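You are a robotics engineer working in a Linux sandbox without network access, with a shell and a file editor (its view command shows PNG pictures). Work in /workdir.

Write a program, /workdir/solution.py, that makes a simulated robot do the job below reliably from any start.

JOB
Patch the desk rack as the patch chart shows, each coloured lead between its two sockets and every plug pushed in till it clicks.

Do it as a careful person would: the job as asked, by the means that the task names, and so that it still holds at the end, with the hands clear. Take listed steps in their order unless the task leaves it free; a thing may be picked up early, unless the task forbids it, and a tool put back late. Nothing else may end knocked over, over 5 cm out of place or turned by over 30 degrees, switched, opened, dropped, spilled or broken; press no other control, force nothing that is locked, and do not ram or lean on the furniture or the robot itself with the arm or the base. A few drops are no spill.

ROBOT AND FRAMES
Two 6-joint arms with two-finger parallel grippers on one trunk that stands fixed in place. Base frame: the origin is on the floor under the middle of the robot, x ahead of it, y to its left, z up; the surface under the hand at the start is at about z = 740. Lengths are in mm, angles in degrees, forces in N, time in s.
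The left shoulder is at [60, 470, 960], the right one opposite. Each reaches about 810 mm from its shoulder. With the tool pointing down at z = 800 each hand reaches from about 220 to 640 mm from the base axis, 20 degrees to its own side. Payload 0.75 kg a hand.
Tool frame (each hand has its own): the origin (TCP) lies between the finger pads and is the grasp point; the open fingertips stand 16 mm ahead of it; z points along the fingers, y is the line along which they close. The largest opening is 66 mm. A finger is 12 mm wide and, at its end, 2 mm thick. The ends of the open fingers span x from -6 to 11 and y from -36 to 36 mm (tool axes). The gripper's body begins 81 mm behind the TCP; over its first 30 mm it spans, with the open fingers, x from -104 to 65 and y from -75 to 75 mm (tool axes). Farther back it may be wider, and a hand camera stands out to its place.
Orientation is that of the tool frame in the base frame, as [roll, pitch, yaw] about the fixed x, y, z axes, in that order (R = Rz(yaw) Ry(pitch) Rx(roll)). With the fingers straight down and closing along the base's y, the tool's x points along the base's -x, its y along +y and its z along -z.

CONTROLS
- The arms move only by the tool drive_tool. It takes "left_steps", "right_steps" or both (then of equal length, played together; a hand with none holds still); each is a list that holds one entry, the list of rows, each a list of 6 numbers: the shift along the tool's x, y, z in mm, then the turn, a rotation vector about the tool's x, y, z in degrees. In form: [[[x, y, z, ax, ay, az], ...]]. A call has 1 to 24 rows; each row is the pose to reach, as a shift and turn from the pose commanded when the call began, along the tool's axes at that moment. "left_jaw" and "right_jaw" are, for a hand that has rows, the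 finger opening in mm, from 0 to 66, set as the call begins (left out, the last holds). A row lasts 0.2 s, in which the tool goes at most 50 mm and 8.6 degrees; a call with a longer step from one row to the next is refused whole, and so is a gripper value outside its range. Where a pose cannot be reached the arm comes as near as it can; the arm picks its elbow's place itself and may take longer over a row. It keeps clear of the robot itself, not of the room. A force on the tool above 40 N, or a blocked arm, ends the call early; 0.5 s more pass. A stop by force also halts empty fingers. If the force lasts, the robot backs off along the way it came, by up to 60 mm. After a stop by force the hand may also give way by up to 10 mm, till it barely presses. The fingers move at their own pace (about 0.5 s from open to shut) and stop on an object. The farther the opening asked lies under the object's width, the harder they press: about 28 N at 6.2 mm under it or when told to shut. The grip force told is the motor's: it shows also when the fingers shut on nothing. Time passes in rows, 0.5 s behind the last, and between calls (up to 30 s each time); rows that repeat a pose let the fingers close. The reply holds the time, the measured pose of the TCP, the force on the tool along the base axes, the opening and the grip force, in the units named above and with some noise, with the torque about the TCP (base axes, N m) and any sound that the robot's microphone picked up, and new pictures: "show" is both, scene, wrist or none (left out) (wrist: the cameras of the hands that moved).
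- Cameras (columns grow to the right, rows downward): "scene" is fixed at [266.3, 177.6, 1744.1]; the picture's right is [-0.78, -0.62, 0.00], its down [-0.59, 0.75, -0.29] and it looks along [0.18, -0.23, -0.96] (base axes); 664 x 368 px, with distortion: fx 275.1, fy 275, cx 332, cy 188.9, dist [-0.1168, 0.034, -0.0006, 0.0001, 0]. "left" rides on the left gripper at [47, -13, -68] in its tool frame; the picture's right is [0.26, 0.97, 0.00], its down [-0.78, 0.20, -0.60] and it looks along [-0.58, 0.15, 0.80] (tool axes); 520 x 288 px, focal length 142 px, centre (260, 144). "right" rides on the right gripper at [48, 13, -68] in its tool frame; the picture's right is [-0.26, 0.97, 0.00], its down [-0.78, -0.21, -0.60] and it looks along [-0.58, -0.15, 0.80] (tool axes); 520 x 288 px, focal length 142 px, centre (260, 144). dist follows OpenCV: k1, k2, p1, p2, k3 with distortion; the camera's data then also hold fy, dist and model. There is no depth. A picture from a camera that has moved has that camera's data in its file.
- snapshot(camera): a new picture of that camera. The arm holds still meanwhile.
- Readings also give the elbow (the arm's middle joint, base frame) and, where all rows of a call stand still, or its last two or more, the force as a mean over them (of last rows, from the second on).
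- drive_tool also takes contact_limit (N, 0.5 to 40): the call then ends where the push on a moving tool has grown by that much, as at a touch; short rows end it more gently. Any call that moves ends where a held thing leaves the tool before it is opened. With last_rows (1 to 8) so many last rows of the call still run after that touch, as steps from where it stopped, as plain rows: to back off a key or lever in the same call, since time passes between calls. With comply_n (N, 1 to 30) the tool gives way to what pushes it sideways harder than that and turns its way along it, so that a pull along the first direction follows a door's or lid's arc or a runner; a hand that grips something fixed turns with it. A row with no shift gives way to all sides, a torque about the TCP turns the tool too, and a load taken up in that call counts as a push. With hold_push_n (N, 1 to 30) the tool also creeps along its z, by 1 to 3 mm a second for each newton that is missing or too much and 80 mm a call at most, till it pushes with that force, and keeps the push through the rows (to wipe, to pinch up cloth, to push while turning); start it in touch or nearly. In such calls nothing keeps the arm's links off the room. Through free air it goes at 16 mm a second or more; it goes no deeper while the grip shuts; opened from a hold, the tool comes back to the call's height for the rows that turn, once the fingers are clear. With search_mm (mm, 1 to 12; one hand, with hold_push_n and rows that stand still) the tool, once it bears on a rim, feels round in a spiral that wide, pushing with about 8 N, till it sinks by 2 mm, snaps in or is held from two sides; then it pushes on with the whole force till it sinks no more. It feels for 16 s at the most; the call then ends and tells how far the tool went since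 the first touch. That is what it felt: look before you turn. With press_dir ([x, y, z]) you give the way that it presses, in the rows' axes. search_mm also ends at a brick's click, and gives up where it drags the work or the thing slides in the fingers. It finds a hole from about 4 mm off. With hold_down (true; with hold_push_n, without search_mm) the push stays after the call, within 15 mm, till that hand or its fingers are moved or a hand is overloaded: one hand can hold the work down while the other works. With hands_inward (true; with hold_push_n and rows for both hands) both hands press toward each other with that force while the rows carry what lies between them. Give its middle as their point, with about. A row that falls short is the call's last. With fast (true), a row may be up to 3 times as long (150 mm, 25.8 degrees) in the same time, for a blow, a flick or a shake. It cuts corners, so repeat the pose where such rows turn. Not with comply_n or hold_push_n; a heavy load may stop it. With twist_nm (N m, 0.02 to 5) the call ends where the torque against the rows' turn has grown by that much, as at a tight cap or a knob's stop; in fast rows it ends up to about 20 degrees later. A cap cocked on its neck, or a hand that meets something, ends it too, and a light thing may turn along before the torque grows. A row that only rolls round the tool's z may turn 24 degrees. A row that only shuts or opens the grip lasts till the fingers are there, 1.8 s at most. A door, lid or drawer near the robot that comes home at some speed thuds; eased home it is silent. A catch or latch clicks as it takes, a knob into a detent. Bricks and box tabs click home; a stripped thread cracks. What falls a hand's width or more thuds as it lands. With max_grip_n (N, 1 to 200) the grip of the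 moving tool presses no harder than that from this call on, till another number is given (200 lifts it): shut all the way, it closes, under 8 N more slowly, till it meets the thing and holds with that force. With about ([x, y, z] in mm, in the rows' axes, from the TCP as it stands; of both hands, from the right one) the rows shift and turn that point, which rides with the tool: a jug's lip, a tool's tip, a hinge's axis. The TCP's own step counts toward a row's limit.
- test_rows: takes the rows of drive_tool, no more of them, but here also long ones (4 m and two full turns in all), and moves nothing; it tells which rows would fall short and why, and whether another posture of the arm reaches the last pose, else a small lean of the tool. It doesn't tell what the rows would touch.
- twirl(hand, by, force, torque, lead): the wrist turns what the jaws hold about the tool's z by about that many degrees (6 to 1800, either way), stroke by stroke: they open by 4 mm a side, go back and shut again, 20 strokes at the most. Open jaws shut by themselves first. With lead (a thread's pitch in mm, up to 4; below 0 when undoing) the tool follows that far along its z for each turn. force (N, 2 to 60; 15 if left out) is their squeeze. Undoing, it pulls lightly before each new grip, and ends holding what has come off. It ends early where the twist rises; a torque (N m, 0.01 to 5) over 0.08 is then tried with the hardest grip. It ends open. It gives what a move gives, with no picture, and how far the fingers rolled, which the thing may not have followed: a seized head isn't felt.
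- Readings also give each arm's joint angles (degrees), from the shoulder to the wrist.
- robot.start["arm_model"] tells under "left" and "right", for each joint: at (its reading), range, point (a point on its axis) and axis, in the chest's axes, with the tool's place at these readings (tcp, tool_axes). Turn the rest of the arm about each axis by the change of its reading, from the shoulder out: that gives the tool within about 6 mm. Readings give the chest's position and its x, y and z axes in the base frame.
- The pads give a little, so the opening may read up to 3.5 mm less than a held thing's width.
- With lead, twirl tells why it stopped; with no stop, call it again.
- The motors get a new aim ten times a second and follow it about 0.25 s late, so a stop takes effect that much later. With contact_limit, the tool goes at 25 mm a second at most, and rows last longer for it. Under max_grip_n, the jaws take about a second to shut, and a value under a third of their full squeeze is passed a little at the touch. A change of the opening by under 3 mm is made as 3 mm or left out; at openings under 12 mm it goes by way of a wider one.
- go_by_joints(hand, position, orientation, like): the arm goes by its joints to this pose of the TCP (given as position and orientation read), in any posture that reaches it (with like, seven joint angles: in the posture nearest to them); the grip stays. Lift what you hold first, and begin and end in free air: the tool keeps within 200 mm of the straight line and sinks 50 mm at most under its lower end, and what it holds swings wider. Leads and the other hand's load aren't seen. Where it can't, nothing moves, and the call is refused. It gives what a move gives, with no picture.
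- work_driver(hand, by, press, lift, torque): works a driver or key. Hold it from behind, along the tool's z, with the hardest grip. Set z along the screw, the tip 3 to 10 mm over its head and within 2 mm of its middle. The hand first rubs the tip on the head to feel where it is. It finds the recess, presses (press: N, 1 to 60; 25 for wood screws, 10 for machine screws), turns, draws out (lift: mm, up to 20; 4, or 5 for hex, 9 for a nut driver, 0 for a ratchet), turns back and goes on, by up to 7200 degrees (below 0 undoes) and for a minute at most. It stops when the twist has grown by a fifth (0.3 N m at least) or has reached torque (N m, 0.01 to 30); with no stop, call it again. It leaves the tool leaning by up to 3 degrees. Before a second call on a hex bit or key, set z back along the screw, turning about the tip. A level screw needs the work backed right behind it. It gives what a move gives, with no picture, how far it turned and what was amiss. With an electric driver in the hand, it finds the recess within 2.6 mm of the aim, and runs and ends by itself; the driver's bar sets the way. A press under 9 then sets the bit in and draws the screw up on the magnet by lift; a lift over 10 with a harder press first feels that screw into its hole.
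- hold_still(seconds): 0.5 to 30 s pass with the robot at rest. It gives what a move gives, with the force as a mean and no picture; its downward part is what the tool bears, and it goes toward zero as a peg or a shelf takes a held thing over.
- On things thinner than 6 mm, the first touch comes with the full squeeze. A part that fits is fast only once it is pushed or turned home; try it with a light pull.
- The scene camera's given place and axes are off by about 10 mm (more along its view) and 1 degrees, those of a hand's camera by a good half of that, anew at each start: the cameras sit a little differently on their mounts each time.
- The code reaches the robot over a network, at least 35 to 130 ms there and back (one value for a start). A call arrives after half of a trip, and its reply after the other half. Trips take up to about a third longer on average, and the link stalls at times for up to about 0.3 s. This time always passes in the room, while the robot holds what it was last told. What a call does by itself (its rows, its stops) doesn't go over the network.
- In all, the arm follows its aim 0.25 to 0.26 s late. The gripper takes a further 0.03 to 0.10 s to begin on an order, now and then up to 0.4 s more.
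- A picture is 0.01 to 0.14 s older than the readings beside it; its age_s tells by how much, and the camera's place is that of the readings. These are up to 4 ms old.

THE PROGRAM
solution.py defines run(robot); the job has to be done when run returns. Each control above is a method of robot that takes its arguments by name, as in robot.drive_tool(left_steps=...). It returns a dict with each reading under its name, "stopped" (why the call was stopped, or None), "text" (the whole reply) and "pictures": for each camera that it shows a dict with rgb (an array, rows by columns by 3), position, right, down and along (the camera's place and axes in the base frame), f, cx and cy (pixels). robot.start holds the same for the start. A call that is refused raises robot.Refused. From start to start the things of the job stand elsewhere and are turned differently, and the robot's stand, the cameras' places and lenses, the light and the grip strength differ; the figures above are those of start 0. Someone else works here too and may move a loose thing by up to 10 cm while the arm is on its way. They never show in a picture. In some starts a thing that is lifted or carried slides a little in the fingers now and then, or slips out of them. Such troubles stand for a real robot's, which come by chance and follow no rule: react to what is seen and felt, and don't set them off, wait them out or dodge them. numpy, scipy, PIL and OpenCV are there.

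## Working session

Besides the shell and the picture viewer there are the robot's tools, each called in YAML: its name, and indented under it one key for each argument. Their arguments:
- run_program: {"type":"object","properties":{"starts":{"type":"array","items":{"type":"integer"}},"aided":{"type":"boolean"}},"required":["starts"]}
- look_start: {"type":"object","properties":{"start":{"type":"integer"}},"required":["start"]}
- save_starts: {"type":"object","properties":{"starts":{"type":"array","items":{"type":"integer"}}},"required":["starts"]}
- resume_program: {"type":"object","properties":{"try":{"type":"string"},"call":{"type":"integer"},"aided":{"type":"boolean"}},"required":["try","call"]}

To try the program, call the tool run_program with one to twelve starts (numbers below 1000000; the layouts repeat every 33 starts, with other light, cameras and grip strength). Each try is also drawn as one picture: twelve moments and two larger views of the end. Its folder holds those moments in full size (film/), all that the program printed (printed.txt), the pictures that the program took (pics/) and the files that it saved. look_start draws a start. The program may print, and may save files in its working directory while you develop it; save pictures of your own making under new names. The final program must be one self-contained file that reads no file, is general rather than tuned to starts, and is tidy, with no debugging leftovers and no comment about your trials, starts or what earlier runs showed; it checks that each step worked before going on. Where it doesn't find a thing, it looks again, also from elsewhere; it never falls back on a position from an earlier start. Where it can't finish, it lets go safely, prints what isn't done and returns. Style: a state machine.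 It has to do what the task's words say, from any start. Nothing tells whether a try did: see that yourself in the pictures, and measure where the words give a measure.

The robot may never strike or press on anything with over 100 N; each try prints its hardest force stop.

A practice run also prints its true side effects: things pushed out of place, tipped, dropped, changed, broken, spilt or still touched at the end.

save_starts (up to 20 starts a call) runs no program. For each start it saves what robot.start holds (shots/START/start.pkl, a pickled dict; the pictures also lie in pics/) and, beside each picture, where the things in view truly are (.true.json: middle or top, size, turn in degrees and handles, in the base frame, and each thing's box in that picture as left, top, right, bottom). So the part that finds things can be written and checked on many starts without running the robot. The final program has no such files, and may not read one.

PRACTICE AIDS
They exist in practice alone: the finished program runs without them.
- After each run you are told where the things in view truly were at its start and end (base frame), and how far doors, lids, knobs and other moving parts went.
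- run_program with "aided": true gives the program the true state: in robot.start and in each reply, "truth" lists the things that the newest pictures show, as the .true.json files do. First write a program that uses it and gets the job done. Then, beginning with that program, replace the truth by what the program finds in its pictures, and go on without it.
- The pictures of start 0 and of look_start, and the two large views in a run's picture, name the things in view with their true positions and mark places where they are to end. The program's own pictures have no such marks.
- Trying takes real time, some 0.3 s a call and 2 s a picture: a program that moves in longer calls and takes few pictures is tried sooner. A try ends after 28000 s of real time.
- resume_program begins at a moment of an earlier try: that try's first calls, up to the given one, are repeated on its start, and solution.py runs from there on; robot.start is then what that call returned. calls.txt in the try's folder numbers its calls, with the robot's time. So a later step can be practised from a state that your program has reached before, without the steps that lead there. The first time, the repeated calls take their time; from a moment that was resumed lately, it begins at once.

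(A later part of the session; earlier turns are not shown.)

run_program:
  starts: [2000,2101,2202,2303,2404,2505,2606,2707,2808,2909,3010,3111]
  aided: false

```text
start 2000: the program ran to its end; ended at 836 s after 328 calls; force stops 0; side effects: none; picture: runs/034_start2000/film.png
truly, at the start (base frame, mm): red patch lead middle [292.0, 122.0, 747.0]; red patch plug middle [394.0, 146.0, 748.0], turned 113.0 degrees; red patch plug middle [417.0, 103.0, 747.0], turned 75.0 degrees; yellow patch lead middle [331.0, 239.0, 744.0]; yellow patch plug middle [431.0, 317.0, 747.0], turned -64.0 degrees; yellow patch plug middle [454.0, 270.0, 747.0], turned -64.0 degrees; blue patch lead middle [342.0, -78.0, 744.0]; blue patch plug middle [458.0, -121.0, 747.0], turned -124.0 degrees; blue patch plug middle [433.0, -168.0, 747.0], turned -122.0 degrees; white patch lead middle [339.0, 9.0, 746.0]; white patch plug middle [467.0, -6.0, 747.0], turned -108.0 degrees; white patch plug middle [444.0, -61.0, 747.0], turned -112.0 degrees; green patch lead middle [340.0, -307.0, 744.0]; green patch plug middle [452.0, -247.0, 747.0], turned -74.0 degrees; green patch plug middle [466.0, -297.0, 747.0], turned -74.0 degrees
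truly, at the end (base frame, mm): red patch lead middle [421.0, 263.0, 771.0]; red patch plug middle [537.0, 300.0, 774.0], turned 91.0 degrees; red patch plug middle [536.0, 234.0, 774.0], turned 89.0 degrees; yellow patch lead middle [424.0, 121.0, 763.0]; yellow patch plug middle [537.0, 90.0, 774.0], turned -91.0 degrees; yellow patch plug middle [537.0, 166.0, 774.0], turned -89.0 degrees; blue patch lead middle [426.0, -74.0, 762.0]; blue patch plug middle [537.0, 39.0, 774.0], turned -88.0 degrees; blue patch plug middle [537.0, -185.0, 774.0], turned -91.0 degrees; white patch lead middle [429.0, -131.0, 761.0]; white patch plug middle [537.0, -11.0, 774.0], turned -88.0 degrees; white patch plug middle [537.0, -254.0, 774.0], turned -90.0 degrees; green patch lead middle [432.0, -189.0, 764.0]; green patch plug middle [537.0, -61.0, 774.0], turned -88.0 degrees; green patch plug middle [537.0, -319.0, 774.0], turned -92.0 degrees
All leads are patched.

start 2101: the program ran to its end; ended at 1013 s after 382 calls; force stops 0; side effects: none; picture: runs/034_start2101/film.png
truly, at the start (base frame, mm): red patch lead middle [322.0, 151.0, 744.0]; red patch plug middle [448.0, 148.0, 747.0], turned -104.0 degrees; red patch plug middle [436.0, 97.0, 747.0], turned -103.0 degrees; yellow patch lead middle [279.0, 310.0, 743.0]; yellow patch plug middle [399.0, 271.0, 747.0], turned -120.0 degrees; yellow patch plug middle [374.0, 226.0, 747.0], turned -120.0 degrees; blue patch lead middle [304.0, -172.0, 745.0]; blue patch plug middle [423.0, -131.0, 747.0], turned -83.0 degrees; blue patch plug middle [431.0, -181.0, 747.0], turned -83.0 degrees; white patch lead middle [320.0, -48.0, 744.0]; white patch plug middle [445.0, -28.0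, 747.0], turned -93.0 degrees; white patch plug middle [443.0, -80.0, 747.0], turned -93.0 degrees; green patch lead middle [300.0, -243.0, 745.0]; green patch plug middle [421.0, -280.0, 747.0], turned -119.0 degrees; green patch plug middle [396.0, -326.0, 747.0], turned -119.0 degrees
truly, at the end (base frame, mm): red patch lead middle [414.0, 267.0, 761.0]; red patch plug middle [537.0, 300.0, 774.0], turned -90.0 degrees; red patch plug middle [537.0, 234.0, 774.0], turned -90.0 degrees; yellow patch lead middle [424.0, 120.0, 761.0]; yellow patch plug middle [537.0, 90.0, 774.0], turned -90.0 degrees; yellow patch plug middle [537.0, 165.0, 774.0], turned -89.0 degrees; blue patch lead middle [425.0, -78.0, 763.0]; blue patch plug middle [537.0, 39.0, 774.0], turned -88.0 degrees; blue patch plug middle [537.0, -185.0, 773.0], turned -91.0 degrees; white patch lead middle [428.0, -128.0, 765.0]; white patch plug middle [537.0, -11.0, 774.0], turned -88.0 degrees; white patch plug middle [537.0, -253.0, 774.0], turned -92.0 degrees; green patch lead middle [438.0, -188.0, 767.0]; green patch plug middle [536.0, -319.0, 774.0], turned -92.0 degrees; green patch plug middle [537.0, -61.0, 774.0], turned -88.0 degrees
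All leads are patched.

start 2202: the program ran to its end; ended at 868 s after 339 calls; force stops 0; side effects: none; picture: runs/034_start2202/film.png
truly, at the start (base frame, mm): red patch lead middle [359.0, 245.0, 748.0]; red patch plug middle [487.0, 247.0, 747.0], turned -101.0 degrees; red patch plug middle [477.0, 196.0, 747.0], turned -101.0 degrees; yellow patch lead middle [250.0, 301.0, 742.0]; yellow patch plug middle [369.0, 341.0, 747.0], turned -83.0 degrees; yellow patch plug middle [376.0, 290.0, 747.0], turned -83.0 degrees; blue patch lead middle [339.0, -77.0, 744.0]; blue patch plug middle [462.0, -46.0, 747.0], turned -88.0 degrees; blue patch plug middle [464.0, -98.0, 747.0], turned -87.0 degrees; white patch lead middle [336.0, 86.0, 744.0]; white patch plug middle [458.0, 121.0, 747.0], turned -86.0 degrees; white patch plug middle [461.0, 69.0, 747.0], turned -86.0 degrees; green patch lead middle [330.0, -312.0, 744.0]; green patch plug middle [428.0, -232.0, 747.0], turned -63.0 degrees; green patch plug middle [452.0, -278.0, 747.0], turned -63.0 degrees
truly, at the end (base frame, mm): red patch lead middle [412.0, 316.0, 768.0]; red patch plug middle [537.0, 350.0, 774.0], turned -90.0 degrees; red patch plug middle [536.0, 284.0, 774.0], turned -90.0 degrees; yellow patch lead middle [424.0, 169.0, 762.0]; yellow patch plug middle [537.0, 140.0, 774.0], turned -90.0 degrees; yellow patch plug middle [537.0, 215.0, 774.0], turned -89.0 degrees; blue patch lead middle [426.0, -25.0, 761.0]; blue patch plug middle [537.0, 89.0, 774.0], turned -88.0 degrees; blue patch plug middle [537.0, -135.0, 774.0], turned -91.0 degrees; white patch lead middle [430.0, -79.0, 761.0]; white patch plug middle [537.0, 39.0, 774.0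], turned -89.0 degrees; white patch plug middle [537.0, -204.0, 774.0], turned -90.0 degrees; green patch lead middle [433.0, -139.0, 764.0]; green patch plug middle [537.0, -11.0, 774.0], turned -88.0 degrees; green patch plug middle [537.0, -269.0, 774.0], turned -92.0 degrees
All leads are patched.

start 2303: the program ran to its end; ended at 875 s after 344 calls; force stops 0; side effects: none; picture: runs/034_start2303/film.png
truly, at the start (base frame, mm): red patch lead middle [323.0, 84.0, 746.0]; red patch plug middle [444.0, 117.0, 747.0], turned -87.0 degrees; red patch plug middle [449.0, 73.0, 748.0], turned -84.0 degrees; yellow patch lead middle [318.0, 251.0, 744.0]; yellow patch plug middle [433.0, 304.0, 747.0], turned -77.0 degrees; yellow patch plug middle [445.0, 253.0, 747.0], turned -77.0 degrees; blue patch lead middle [321.0, -142.0, 746.0]; blue patch plug middle [447.0, -116.0, 747.0], turned -89.0 degrees; blue patch plug middle [443.0, -166.0, 747.0], turned -90.0 degrees; white patch lead middle [367.0, 8.0, 744.0]; white patch plug middle [491.0, 29.0, 747.0], turned -92.0 degrees; white patch plug middle [489.0, -23.0, 747.0], turned -92.0 degrees; green patch lead middle [344.0, -200.0, 744.0]; green patch plug middle [465.0, -237.0, 747.0], turned -119.0 degrees; green patch plug middle [440.0, -282.0, 747.0], turned -119.0 degrees
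truly, at the end (base frame, mm): red patch lead middle [413.0, 266.0, 762.0]; red patch plug middle [536.0, 300.0, 774.0], turned -90.0 degrees; red patch plug middle [537.0, 234.0, 774.0], turned -90.0 degrees; yellow patch lead middle [424.0, 123.0, 763.0]; yellow patch plug middle [537.0, 90.0, 774.0], turned -91.0 degrees; yellow patch plug middle [537.0, 166.0, 774.0], turned -89.0 degrees; blue patch lead middle [426.0, -75.0, 763.0]; blue patch plug middle [537.0, 39.0, 774.0], turned -88.0 degrees; blue patch plug middle [537.0, -185.0, 774.0], turned -92.0 degrees; white patch lead middle [429.0, -129.0, 763.0]; white patch plug middle [537.0, -11.0, 774.0], turned -88.0 degrees; white patch plug middle [537.0, -253.0, 774.0], turned -91.0 degrees; green patch lead middle [433.0, -191.0, 766.0]; green patch plug middle [537.0, -61.0, 774.0], turned -88.0 degrees; green patch plug middle [537.0, -319.0, 774.0], turned -92.0 degrees
All leads are patched.

start 2404: the program ran to its end; ended at 1002 s after 359 calls; force stops 0; side effects: none; picture: runs/034_start2404/film.png
truly, at the start (base frame, mm): red patch lead middle [311.0, 166.0, 744.0]; red patch plug middle [437.0, 152.0, 747.0], turned -108.0 degrees; red patch plug middle [421.0, 103.0, 747.0], turned -108.0 degrees; yellow patch lead middle [347.0, 296.0, 744.0]; yellow patch plug middle [469.0, 264.0, 747.0], turned -116.0 degrees; yellow patch plug middle [446.0, 218.0, 747.0], turned -116.0 degrees; blue patch lead middle [295.0, -179.0, 745.0]; blue patch plug middle [418.0, -132.0, 747.0], turned -79.0 degrees; blue patch plug middle [417.0, -191.0, 747.0], turned -84.0 degrees; white patch lead middle [325.0, 24.0, 744.0]; white patch plug middle [451.0, 32.0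, 747.0], turned -98.0 degrees; white patch plug middle [444.0, -19.0, 747.0], turned -98.0 degrees; green patch lead middle [308.0, -266.0, 745.0]; green patch plug middle [428.0, -263.0, 747.0], turned -101.0 degrees; green patch plug middle [432.0, -312.0, 747.0], turned -101.0 degrees
truly, at the end (base frame, mm): red patch lead middle [414.0, 266.0, 761.0]; red patch plug middle [537.0, 300.0, 774.0], turned -90.0 degrees; red patch plug middle [537.0, 234.0, 774.0], turned -90.0 degrees; yellow patch lead middle [425.0, 119.0, 762.0]; yellow patch plug middle [537.0, 90.0, 774.0], turned -90.0 degrees; yellow patch plug middle [537.0, 166.0, 774.0], turned -90.0 degrees; blue patch lead middle [425.0, -77.0, 763.0]; blue patch plug middle [537.0, 39.0, 774.0], turned -88.0 degrees; blue patch plug middle [537.0, -185.0, 774.0], turned -92.0 degrees; white patch lead middle [428.0, -128.0, 766.0]; white patch plug middle [537.0, -11.0, 774.0], turned -88.0 degrees; white patch plug middle [537.0, -253.0, 774.0], turned -91.0 degrees; green patch lead middle [432.0, -190.0, 767.0]; green patch plug middle [537.0, -61.0, 774.0], turned -88.0 degrees; green patch plug middle [537.0, -319.0, 774.0], turned -92.0 degrees
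All leads are patched.

start 2505: the program ran to its end; ended at 997 s after 364 calls; force stops 0; side effects: none; picture: runs/034_start2505/film.png
truly, at the start (base frame, mm): red patch lead middle [293.0, 41.0, 745.0]; red patch plug middle [383.0, 131.0, 747.0], turned -57.0 degrees; red patch plug middle [409.0, 87.0, 747.0], turned -56.0 degrees; yellow patch lead middle [252.0, 230.0, 744.0]; yellow patch plug middle [376.0, 252.0, 747.0], turned -92.0 degrees; yellow patch plug middle [374.0, 200.0, 747.0], turned -92.0 degrees; blue patch lead middle [281.0, -147.0, 744.0]; blue patch plug middle [398.0, -99.0, 747.0], turned -80.0 degrees; blue patch plug middle [407.0, -150.0, 747.0], turned -79.0 degrees; white patch lead middle [319.0, -1.0, 745.0]; white patch plug middle [441.0, 32.0, 747.0], turned -86.0 degrees; white patch plug middle [444.0, -19.0, 747.0], turned -86.0 degrees; green patch lead middle [305.0, -331.0, 744.0]; green patch plug middle [413.0, -266.0, 747.0], turned -71.0 degrees; green patch plug middle [430.0, -315.0, 747.0], turned -71.0 degrees
truly, at the end (base frame, mm): red patch lead middle [372.0, 267.0, 763.0]; red patch plug middle [487.0, 234.0, 774.0], turned -90.0 degrees; red patch plug middle [487.0, 300.0, 774.0], turned -89.0 degrees; yellow patch lead middle [374.0, 119.0, 763.0]; yellow patch plug middle [487.0, 90.0, 774.0], turned -91.0 degrees; yellow patch plug middle [487.0, 166.0, 774.0], turned -90.0 degrees; blue patch lead middle [376.0, -73.0, 761.0]; blue patch plug middle [487.0, 39.0, 774.0], turned -88.0 degrees; blue patch plug middle [487.0, -185.0, 774.0], turned -92.0 degrees; white patch lead middle [379.0, -130.0, 763.0]; white patch plug middle [487.0, -11.0, 774.0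], turned -88.0 degrees; white patch plug middle [487.0, -254.0, 774.0], turned -91.0 degrees; green patch lead middle [382.0, -190.0, 769.0]; green patch plug middle [486.0, -61.0, 774.0], turned -88.0 degrees; green patch plug middle [487.0, -319.0, 774.0], turned -92.0 degrees
All leads are patched.

start 2606: the program ran to its end; ended at 1001 s after 380 calls; force stops 0; side effects: none; picture: runs/034_start2606/film.png
truly, at the start (base frame, mm): red patch lead middle [342.0, 243.0, 744.0]; red patch plug middle [470.0, 217.0, 747.0], turned -111.0 degrees; red patch plug middle [444.0, 177.0, 747.0], turned -110.0 degrees; yellow patch lead middle [302.0, 251.0, 748.0]; yellow patch plug middle [416.0, 307.0, 747.0], turned -76.0 degrees; yellow patch plug middle [427.0, 259.0, 749.0], turned -73.0 degrees; blue patch lead middle [328.0, -180.0, 747.0]; blue patch plug middle [429.0, -104.0, 747.0], turned -65.0 degrees; blue patch plug middle [453.0, -152.0, 747.0], turned -67.0 degrees; white patch lead middle [377.0, 111.0, 744.0]; white patch plug middle [493.0, 61.0, 747.0], turned -125.0 degrees; white patch plug middle [463.0, 19.0, 747.0], turned -125.0 degrees; green patch lead middle [343.0, -245.0, 744.0]; green patch plug middle [465.0, -211.0, 747.0], turned -86.0 degrees; green patch plug middle [468.0, -263.0, 747.0], turned -86.0 degrees
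truly, at the end (base frame, mm): red patch lead middle [414.0, 317.0, 762.0]; red patch plug middle [537.0, 350.0, 774.0], turned -90.0 degrees; red patch plug middle [537.0, 284.0, 774.0], turned -90.0 degrees; yellow patch lead middle [424.0, 169.0, 763.0]; yellow patch plug middle [537.0, 140.0, 774.0], turned -91.0 degrees; yellow patch plug middle [537.0, 216.0, 774.0], turned -90.0 degrees; blue patch lead middle [426.0, -24.0, 758.0]; blue patch plug middle [537.0, 89.0, 774.0], turned -88.0 degrees; blue patch plug middle [537.0, -135.0, 774.0], turned -91.0 degrees; white patch lead middle [429.0, -79.0, 761.0]; white patch plug middle [537.0, 39.0, 774.0], turned -88.0 degrees; white patch plug middle [537.0, -203.0, 774.0], turned -91.0 degrees; green patch lead middle [432.0, -140.0, 767.0]; green patch plug middle [537.0, -11.0, 774.0], turned -88.0 degrees; green patch plug middle [537.0, -269.0, 774.0], turned -92.0 degrees
red plug for socket 3: lift ended early: stopped in row 10 (left hand): the held thing left the tool; the commanded pose is now the measured one
All leads are patched.

start 2707: the program ran to its end; ended at 1079 s after 385 calls; force stops 0; side effects: none; picture: runs/034_start2707/film.png
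truly, at the start (base frame, mm): red patch lead middle [296.0, 206.0, 745.0]; red patch plug middle [419.0, 211.0, 747.0], turned -98.0 degrees; red patch plug middle [417.0, 164.0, 747.0], turned -99.0 degrees; yellow patch lead middle [335.0, 286.0, 745.0]; yellow patch plug middle [457.0, 319.0, 747.0], turned -86.0 degrees; yellow patch plug middle [461.0, 269.0, 747.0], turned -87.0 degrees; blue patch lead middle [345.0, -96.0, 744.0]; blue patch plug middle [459.0, -41.0, 747.0], turned -77.0 degrees; blue patch plug middle [471.0, -92.0, 747.0], turned -76.0 degrees; white patch lead middle [360.0, 78.0, 744.0]; white patch plug middle [481.0, 115.0, 747.0], turned -85.0 degrees; white patch plug middle [485.0, 63.0, 747.0], turned -85.0 degrees; green patch lead middle [350.0, -302.0, 744.0]; green patch plug middle [452.0, -227.0, 747.0], turned -65.0 degrees; green patch plug middle [474.0, -274.0, 747.0], turned -65.0 degrees
truly, at the end (base frame, mm): red patch lead middle [422.0, 318.0, 763.0]; red patch plug middle [537.0, 285.0, 774.0], turned -91.0 degrees; red patch plug middle [537.0, 350.0, 774.0], turned -90.0 degrees; yellow patch lead middle [414.0, 178.0, 762.0]; yellow patch plug middle [537.0, 216.0, 774.0], turned -90.0 degrees; yellow patch plug middle [537.0, 140.0, 774.0], turned -90.0 degrees; blue patch lead middle [426.0, -23.0, 760.0]; blue patch plug middle [537.0, 89.0, 774.0], turned -88.0 degrees; blue patch plug middle [537.0, -135.0, 774.0], turned -91.0 degrees; white patch lead middle [430.0, -80.0, 762.0]; white patch plug middle [537.0, 39.0, 774.0], turned -89.0 degrees; white patch plug middle [537.0, -203.0, 774.0], turned -91.0 degrees; green patch lead middle [433.0, -139.0, 764.0]; green patch plug middle [537.0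, -11.0, 774.0], turned -88.0 degrees; green patch plug middle [537.0, -269.0, 774.0], turned -92.0 degrees
All leads are patched.

start 2808: the program ran to its end; ended at 958 s after 392 calls; force stops 0; side effects: none; picture: runs/034_start2808/film.png
truly, at the start (base frame, mm): red patch lead middle [353.0, 80.0, 744.0]; red patch plug middle [483.0, 88.0, 747.0], turned -98.0 degrees; red patch plug middle [467.0, 39.0, 747.0], turned -96.0 degrees; yellow patch lead middle [350.0, 98.0, 747.0]; yellow patch plug middle [431.0, 194.0, 747.0], turned -52.0 degrees; yellow patch plug middle [464.0, 155.0, 748.0], turned -53.0 degrees; blue patch lead middle [341.0, -190.0, 744.0]; blue patch plug middle [466.0, -208.0, 747.0], turned -110.0 degrees; blue patch plug middle [448.0, -257.0, 747.0], turned -110.0 degrees; white patch lead middle [343.0, -31.0, 744.0]; white patch plug middle [470.0, -31.0, 747.0], turned -102.0 degrees; white patch plug middle [459.0, -82.0, 747.0], turned -101.0 degrees; green patch lead middle [287.0, -396.0, 743.0]; green patch plug middle [408.0, -358.0, 747.0], turned -85.0 degrees; green patch plug middle [413.0, -410.0, 747.0], turned -84.0 degrees
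truly, at the end (base frame, mm): red patch lead middle [413.0, 164.0, 762.0]; red patch plug middle [537.0, 200.0, 774.0], turned -90.0 degrees; red patch plug middle [537.0, 134.0, 774.0], turned -90.0 degrees; yellow patch lead middle [425.0, 16.0, 761.0]; yellow patch plug middle [537.0, -9.0, 774.0], turned -91.0 degrees; yellow patch plug middle [537.0, 65.0, 774.0], turned -89.0 degrees; blue patch lead middle [426.0, -174.0, 759.0]; blue patch plug middle [537.0, -61.0, 774.0], turned -88.0 degrees; blue patch plug middle [537.0, -285.0, 774.0], turned -92.0 degrees; white patch lead middle [434.0, -232.0, 770.0]; white patch plug middle [537.0, -353.0, 774.0], turned -91.0 degrees; white patch plug middle [537.0, -110.0, 774.0], turned -89.0 degrees; green patch lead middle [433.0, -291.0, 767.0]; green patch plug middle [537.0, -161.0, 774.0], turned -88.0 degrees; green patch plug middle [537.0, -419.0, 774.0], turned -92.0 degrees
green plug for socket 8: lift ended early: stopped in row 11 (right hand): the held thing left the tool; the commanded pose is now the measured one
yellow plug for socket 4: lift ended early: stopped in row 9 (left hand): the held thing left the tool; the commanded pose is now the measured one
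All leads are patched.

start 2909: the program ran to its end; ended at 868 s after 333 calls; force stops 0; side effects: none; picture: runs/034_start2909/film.png
truly, at the start (base frame, mm): red patch lead middle [330.0, 183.0, 746.0]; red patch plug middle [457.0, 180.0, 747.0], turned -103.0 degrees; red patch plug middle [443.0, 123.0, 747.0], turned -106.0 degrees; yellow patch lead middle [356.0, 224.0, 744.0]; yellow patch plug middle [473.0, 272.0, 747.0], turned -80.0 degrees; yellow patch plug middle [482.0, 221.0, 747.0], turned -79.0 degrees; blue patch lead middle [327.0, -183.0, 744.0]; blue patch plug middle [427.0, -116.0, 747.0], turned -59.0 degrees; blue patch plug middle [453.0, -160.0, 747.0], turned -59.0 degrees; white patch lead middle [338.0, 38.0, 744.0]; white patch plug middle [460.0, 72.0, 747.0], turned -86.0 degrees; white patch plug middle [462.0, 21.0, 747.0], turned -87.0 degrees; green patch lead middle [275.0, -276.0, 743.0]; green patch plug middle [397.0, -243.0, 747.0], turned -87.0 degrees; green patch plug middle [400.0, -295.0, 747.0], turned -87.0 degrees
truly, at the end (base frame, mm): red patch lead middle [414.0, 266.0, 761.0]; red patch plug middle [537.0, 300.0, 774.0], turned -90.0 degrees; red patch plug middle [537.0, 234.0, 774.0], turned -90.0 degrees; yellow patch lead middle [424.0, 122.0, 763.0]; yellow patch plug middle [537.0, 90.0, 774.0], turned -91.0 degrees; yellow patch plug middle [537.0, 166.0, 774.0], turned -89.0 degrees; blue patch lead middle [425.0, -72.0, 765.0]; blue patch plug middle [537.0, 39.0, 774.0], turned -88.0 degrees; blue patch plug middle [537.0, -185.0, 774.0], turned -91.0 degrees; white patch lead middle [427.0, -130.0, 764.0]; white patch plug middle [537.0, -11.0, 774.0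], turned -88.0 degrees; white patch plug middle [537.0, -253.0, 774.0], turned -92.0 degrees; green patch lead middle [433.0, -190.0, 766.0]; green patch plug middle [537.0, -61.0, 774.0], turned -88.0 degrees; green patch plug middle [537.0, -319.0, 774.0], turned -92.0 degrees
All leads are patched.

start 3010: the program ran to its end; ended at 923 s after 367 calls; force stops 0; side effects: none; picture: runs/034_start3010/film.png
truly, at the start (base frame, mm): red patch lead middle [292.0, 173.0, 744.0]; red patch plug middle [418.0, 182.0, 747.0], turned -98.0 degrees; red patch plug middle [411.0, 130.0, 747.0], turned -98.0 degrees; yellow patch lead middle [281.0, 357.0, 743.0]; yellow patch plug middle [406.0, 340.0, 747.0], turned -109.0 degrees; yellow patch plug middle [389.0, 291.0, 747.0], turned -109.0 degrees; blue patch lead middle [329.0, -130.0, 744.0]; blue patch plug middle [455.0, -115.0, 747.0], turned -95.0 degrees; blue patch plug middle [450.0, -167.0, 747.0], turned -95.0 degrees; white patch lead middle [320.0, 20.0, 744.0]; white patch plug middle [445.0, 42.0, 747.0], turned -92.0 degrees; white patch plug middle [443.0, -10.0, 747.0], turned -92.0 degrees; green patch lead middle [366.0, -252.0, 744.0]; green patch plug middle [493.0, -247.0, 747.0], turned -99.0 degrees; green patch plug middle [484.0, -298.0, 747.0], turned -99.0 degrees
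truly, at the end (base frame, mm): red patch lead middle [413.0, 316.0, 761.0]; red patch plug middle [536.0, 350.0, 774.0], turned -90.0 degrees; red patch plug middle [537.0, 284.0, 774.0], turned -90.0 degrees; yellow patch lead middle [423.0, 173.0, 763.0]; yellow patch plug middle [537.0, 141.0, 774.0], turned -91.0 degrees; yellow patch plug middle [537.0, 216.0, 774.0], turned -89.0 degrees; blue patch lead middle [426.0, -26.0, 760.0]; blue patch plug middle [537.0, 89.0, 774.0], turned -88.0 degrees; blue patch plug middle [537.0, -135.0, 774.0], turned -91.0 degrees; white patch lead middle [429.0, -78.0, 762.0]; white patch plug middle [537.0, 39.0, 774.0], turned -88.0 degrees; white patch plug middle [537.0, -203.0, 774.0], turned -91.0 degrees; green patch lead middle [433.0, -140.0, 767.0]; green patch plug middle [537.0, -11.0, 774.0], turned -88.0 degrees; green patch plug middle [537.0, -269.0, 774.0], turned -92.0 degrees
All leads are patched.

start 3111: the program ran to its end; ended at 937 s after 353 calls; force stops 0; side effects: none; picture: runs/034_start3111/film.png
truly, at the start (base frame, mm): red patch lead middle [295.0, 104.0, 744.0]; red patch plug middle [400.0, 167.0, 747.0], turned -71.0 degrees; red patch plug middle [423.0, 122.0, 747.0], turned -71.0 degrees; yellow patch lead middle [297.0, 256.0, 744.0]; yellow patch plug middle [390.0, 341.0, 747.0], turned -59.0 degrees; yellow patch plug middle [416.0, 296.0, 747.0], turned -59.0 degrees; blue patch lead middle [275.0, -91.0, 744.0]; blue patch plug middle [392.0, -38.0, 747.0], turned -78.0 degrees; blue patch plug middle [398.0, -91.0, 747.0], turned -75.0 degrees; white patch lead middle [291.0, 43.0, 746.0]; white patch plug middle [412.0, 79.0, 747.0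], turned -86.0 degrees; white patch plug middle [418.0, 20.0, 747.0], turned -88.0 degrees; green patch lead middle [296.0, -229.0, 748.0]; green patch plug middle [421.0, -205.0, 747.0], turned 107.0 degrees; green patch plug middle [400.0, -246.0, 748.0], turned 72.0 degrees
truly, at the end (base frame, mm): red patch lead middle [363.0, 315.0, 763.0]; red patch plug middle [487.0, 350.0, 774.0], turned -90.0 degrees; red patch plug middle [487.0, 284.0, 774.0], turned -90.0 degrees; yellow patch lead middle [374.0, 167.0, 762.0]; yellow patch plug middle [487.0, 140.0, 774.0], turned -90.0 degrees; yellow patch plug middle [487.0, 215.0, 774.0], turned -89.0 degrees; blue patch lead middle [375.0, -26.0, 764.0]; blue patch plug middle [487.0, 89.0, 773.0], turned -88.0 degrees; blue patch plug middle [487.0, -135.0, 774.0], turned -91.0 degrees; white patch lead middle [379.0, -78.0, 764.0]; white patch plug middle [487.0, 39.0, 774.0], turned -89.0 degrees; white patch plug middle [487.0, -203.0, 774.0], turned -91.0 degrees; green patch lead middle [385.0, -137.0, 771.0]; green patch plug middle [487.0, -11.0, 774.0], turned 92.0 degrees; green patch plug middle [487.0, -269.0, 774.0], turned 88.0 degrees
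green plug for socket 8: it isn't home
All leads are patched.
```

View /workdir/runs/034_start2808/film.png

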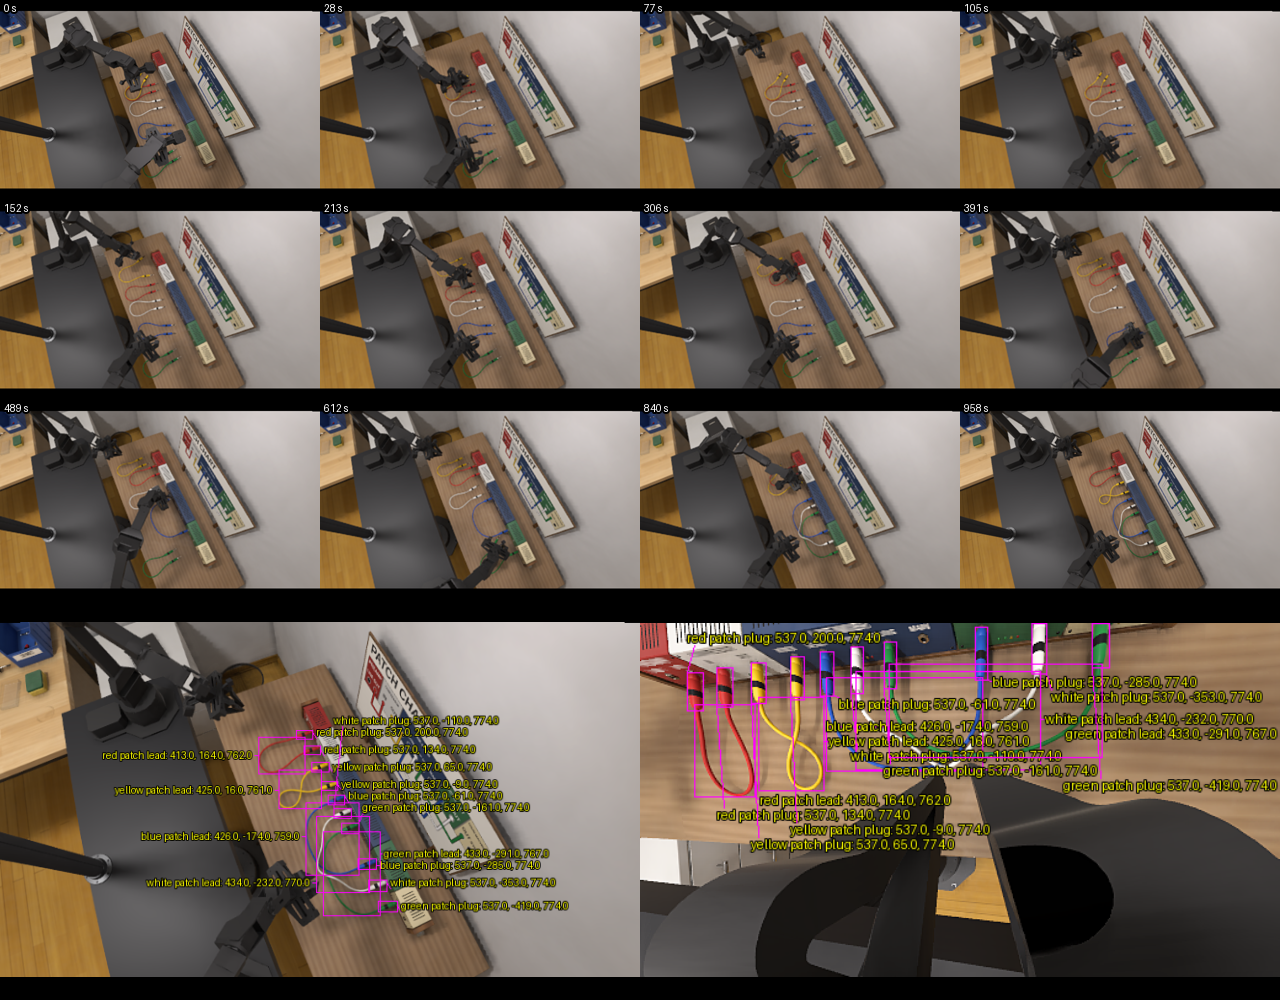

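```bash
cd /workdir && cp solution.py solution_034.py && cp -r src src_034 && ls runs/034_start2808 runs/034_start2808/film && ls runs/034_start2808/pics | head -30 | tr '\n' ' '
```

```text
runs/034_start2808:
calls.txt
film
film.png
pics
printed.txt
solution.py

runs/034_start2808/film:
00_0s.png
01_28s.png
02_77s.png
03_105s.png
04_152s.png
05_213s.png
06_306s.png
07_391s.png
08_489s.png
09_612s.png
10_840s.png
11_958s.png
000_left.json 000_left.png 000_right.json 000_right.png 000_scene.json 000_scene.png 009_left.json 009_left.png 010_left.json 010_left.png 012_left.json 012_left.png 013_left.json 013_left.png 015_right.json 015_right.png 016_right.json 016_right.png 018_right.json 018_right.png 019_right.json 019_right.png 021_left.json 021_left.png 022_left.json 022_left.png 024_right.json 024_right.png 025_right.json 025_right.png 
```

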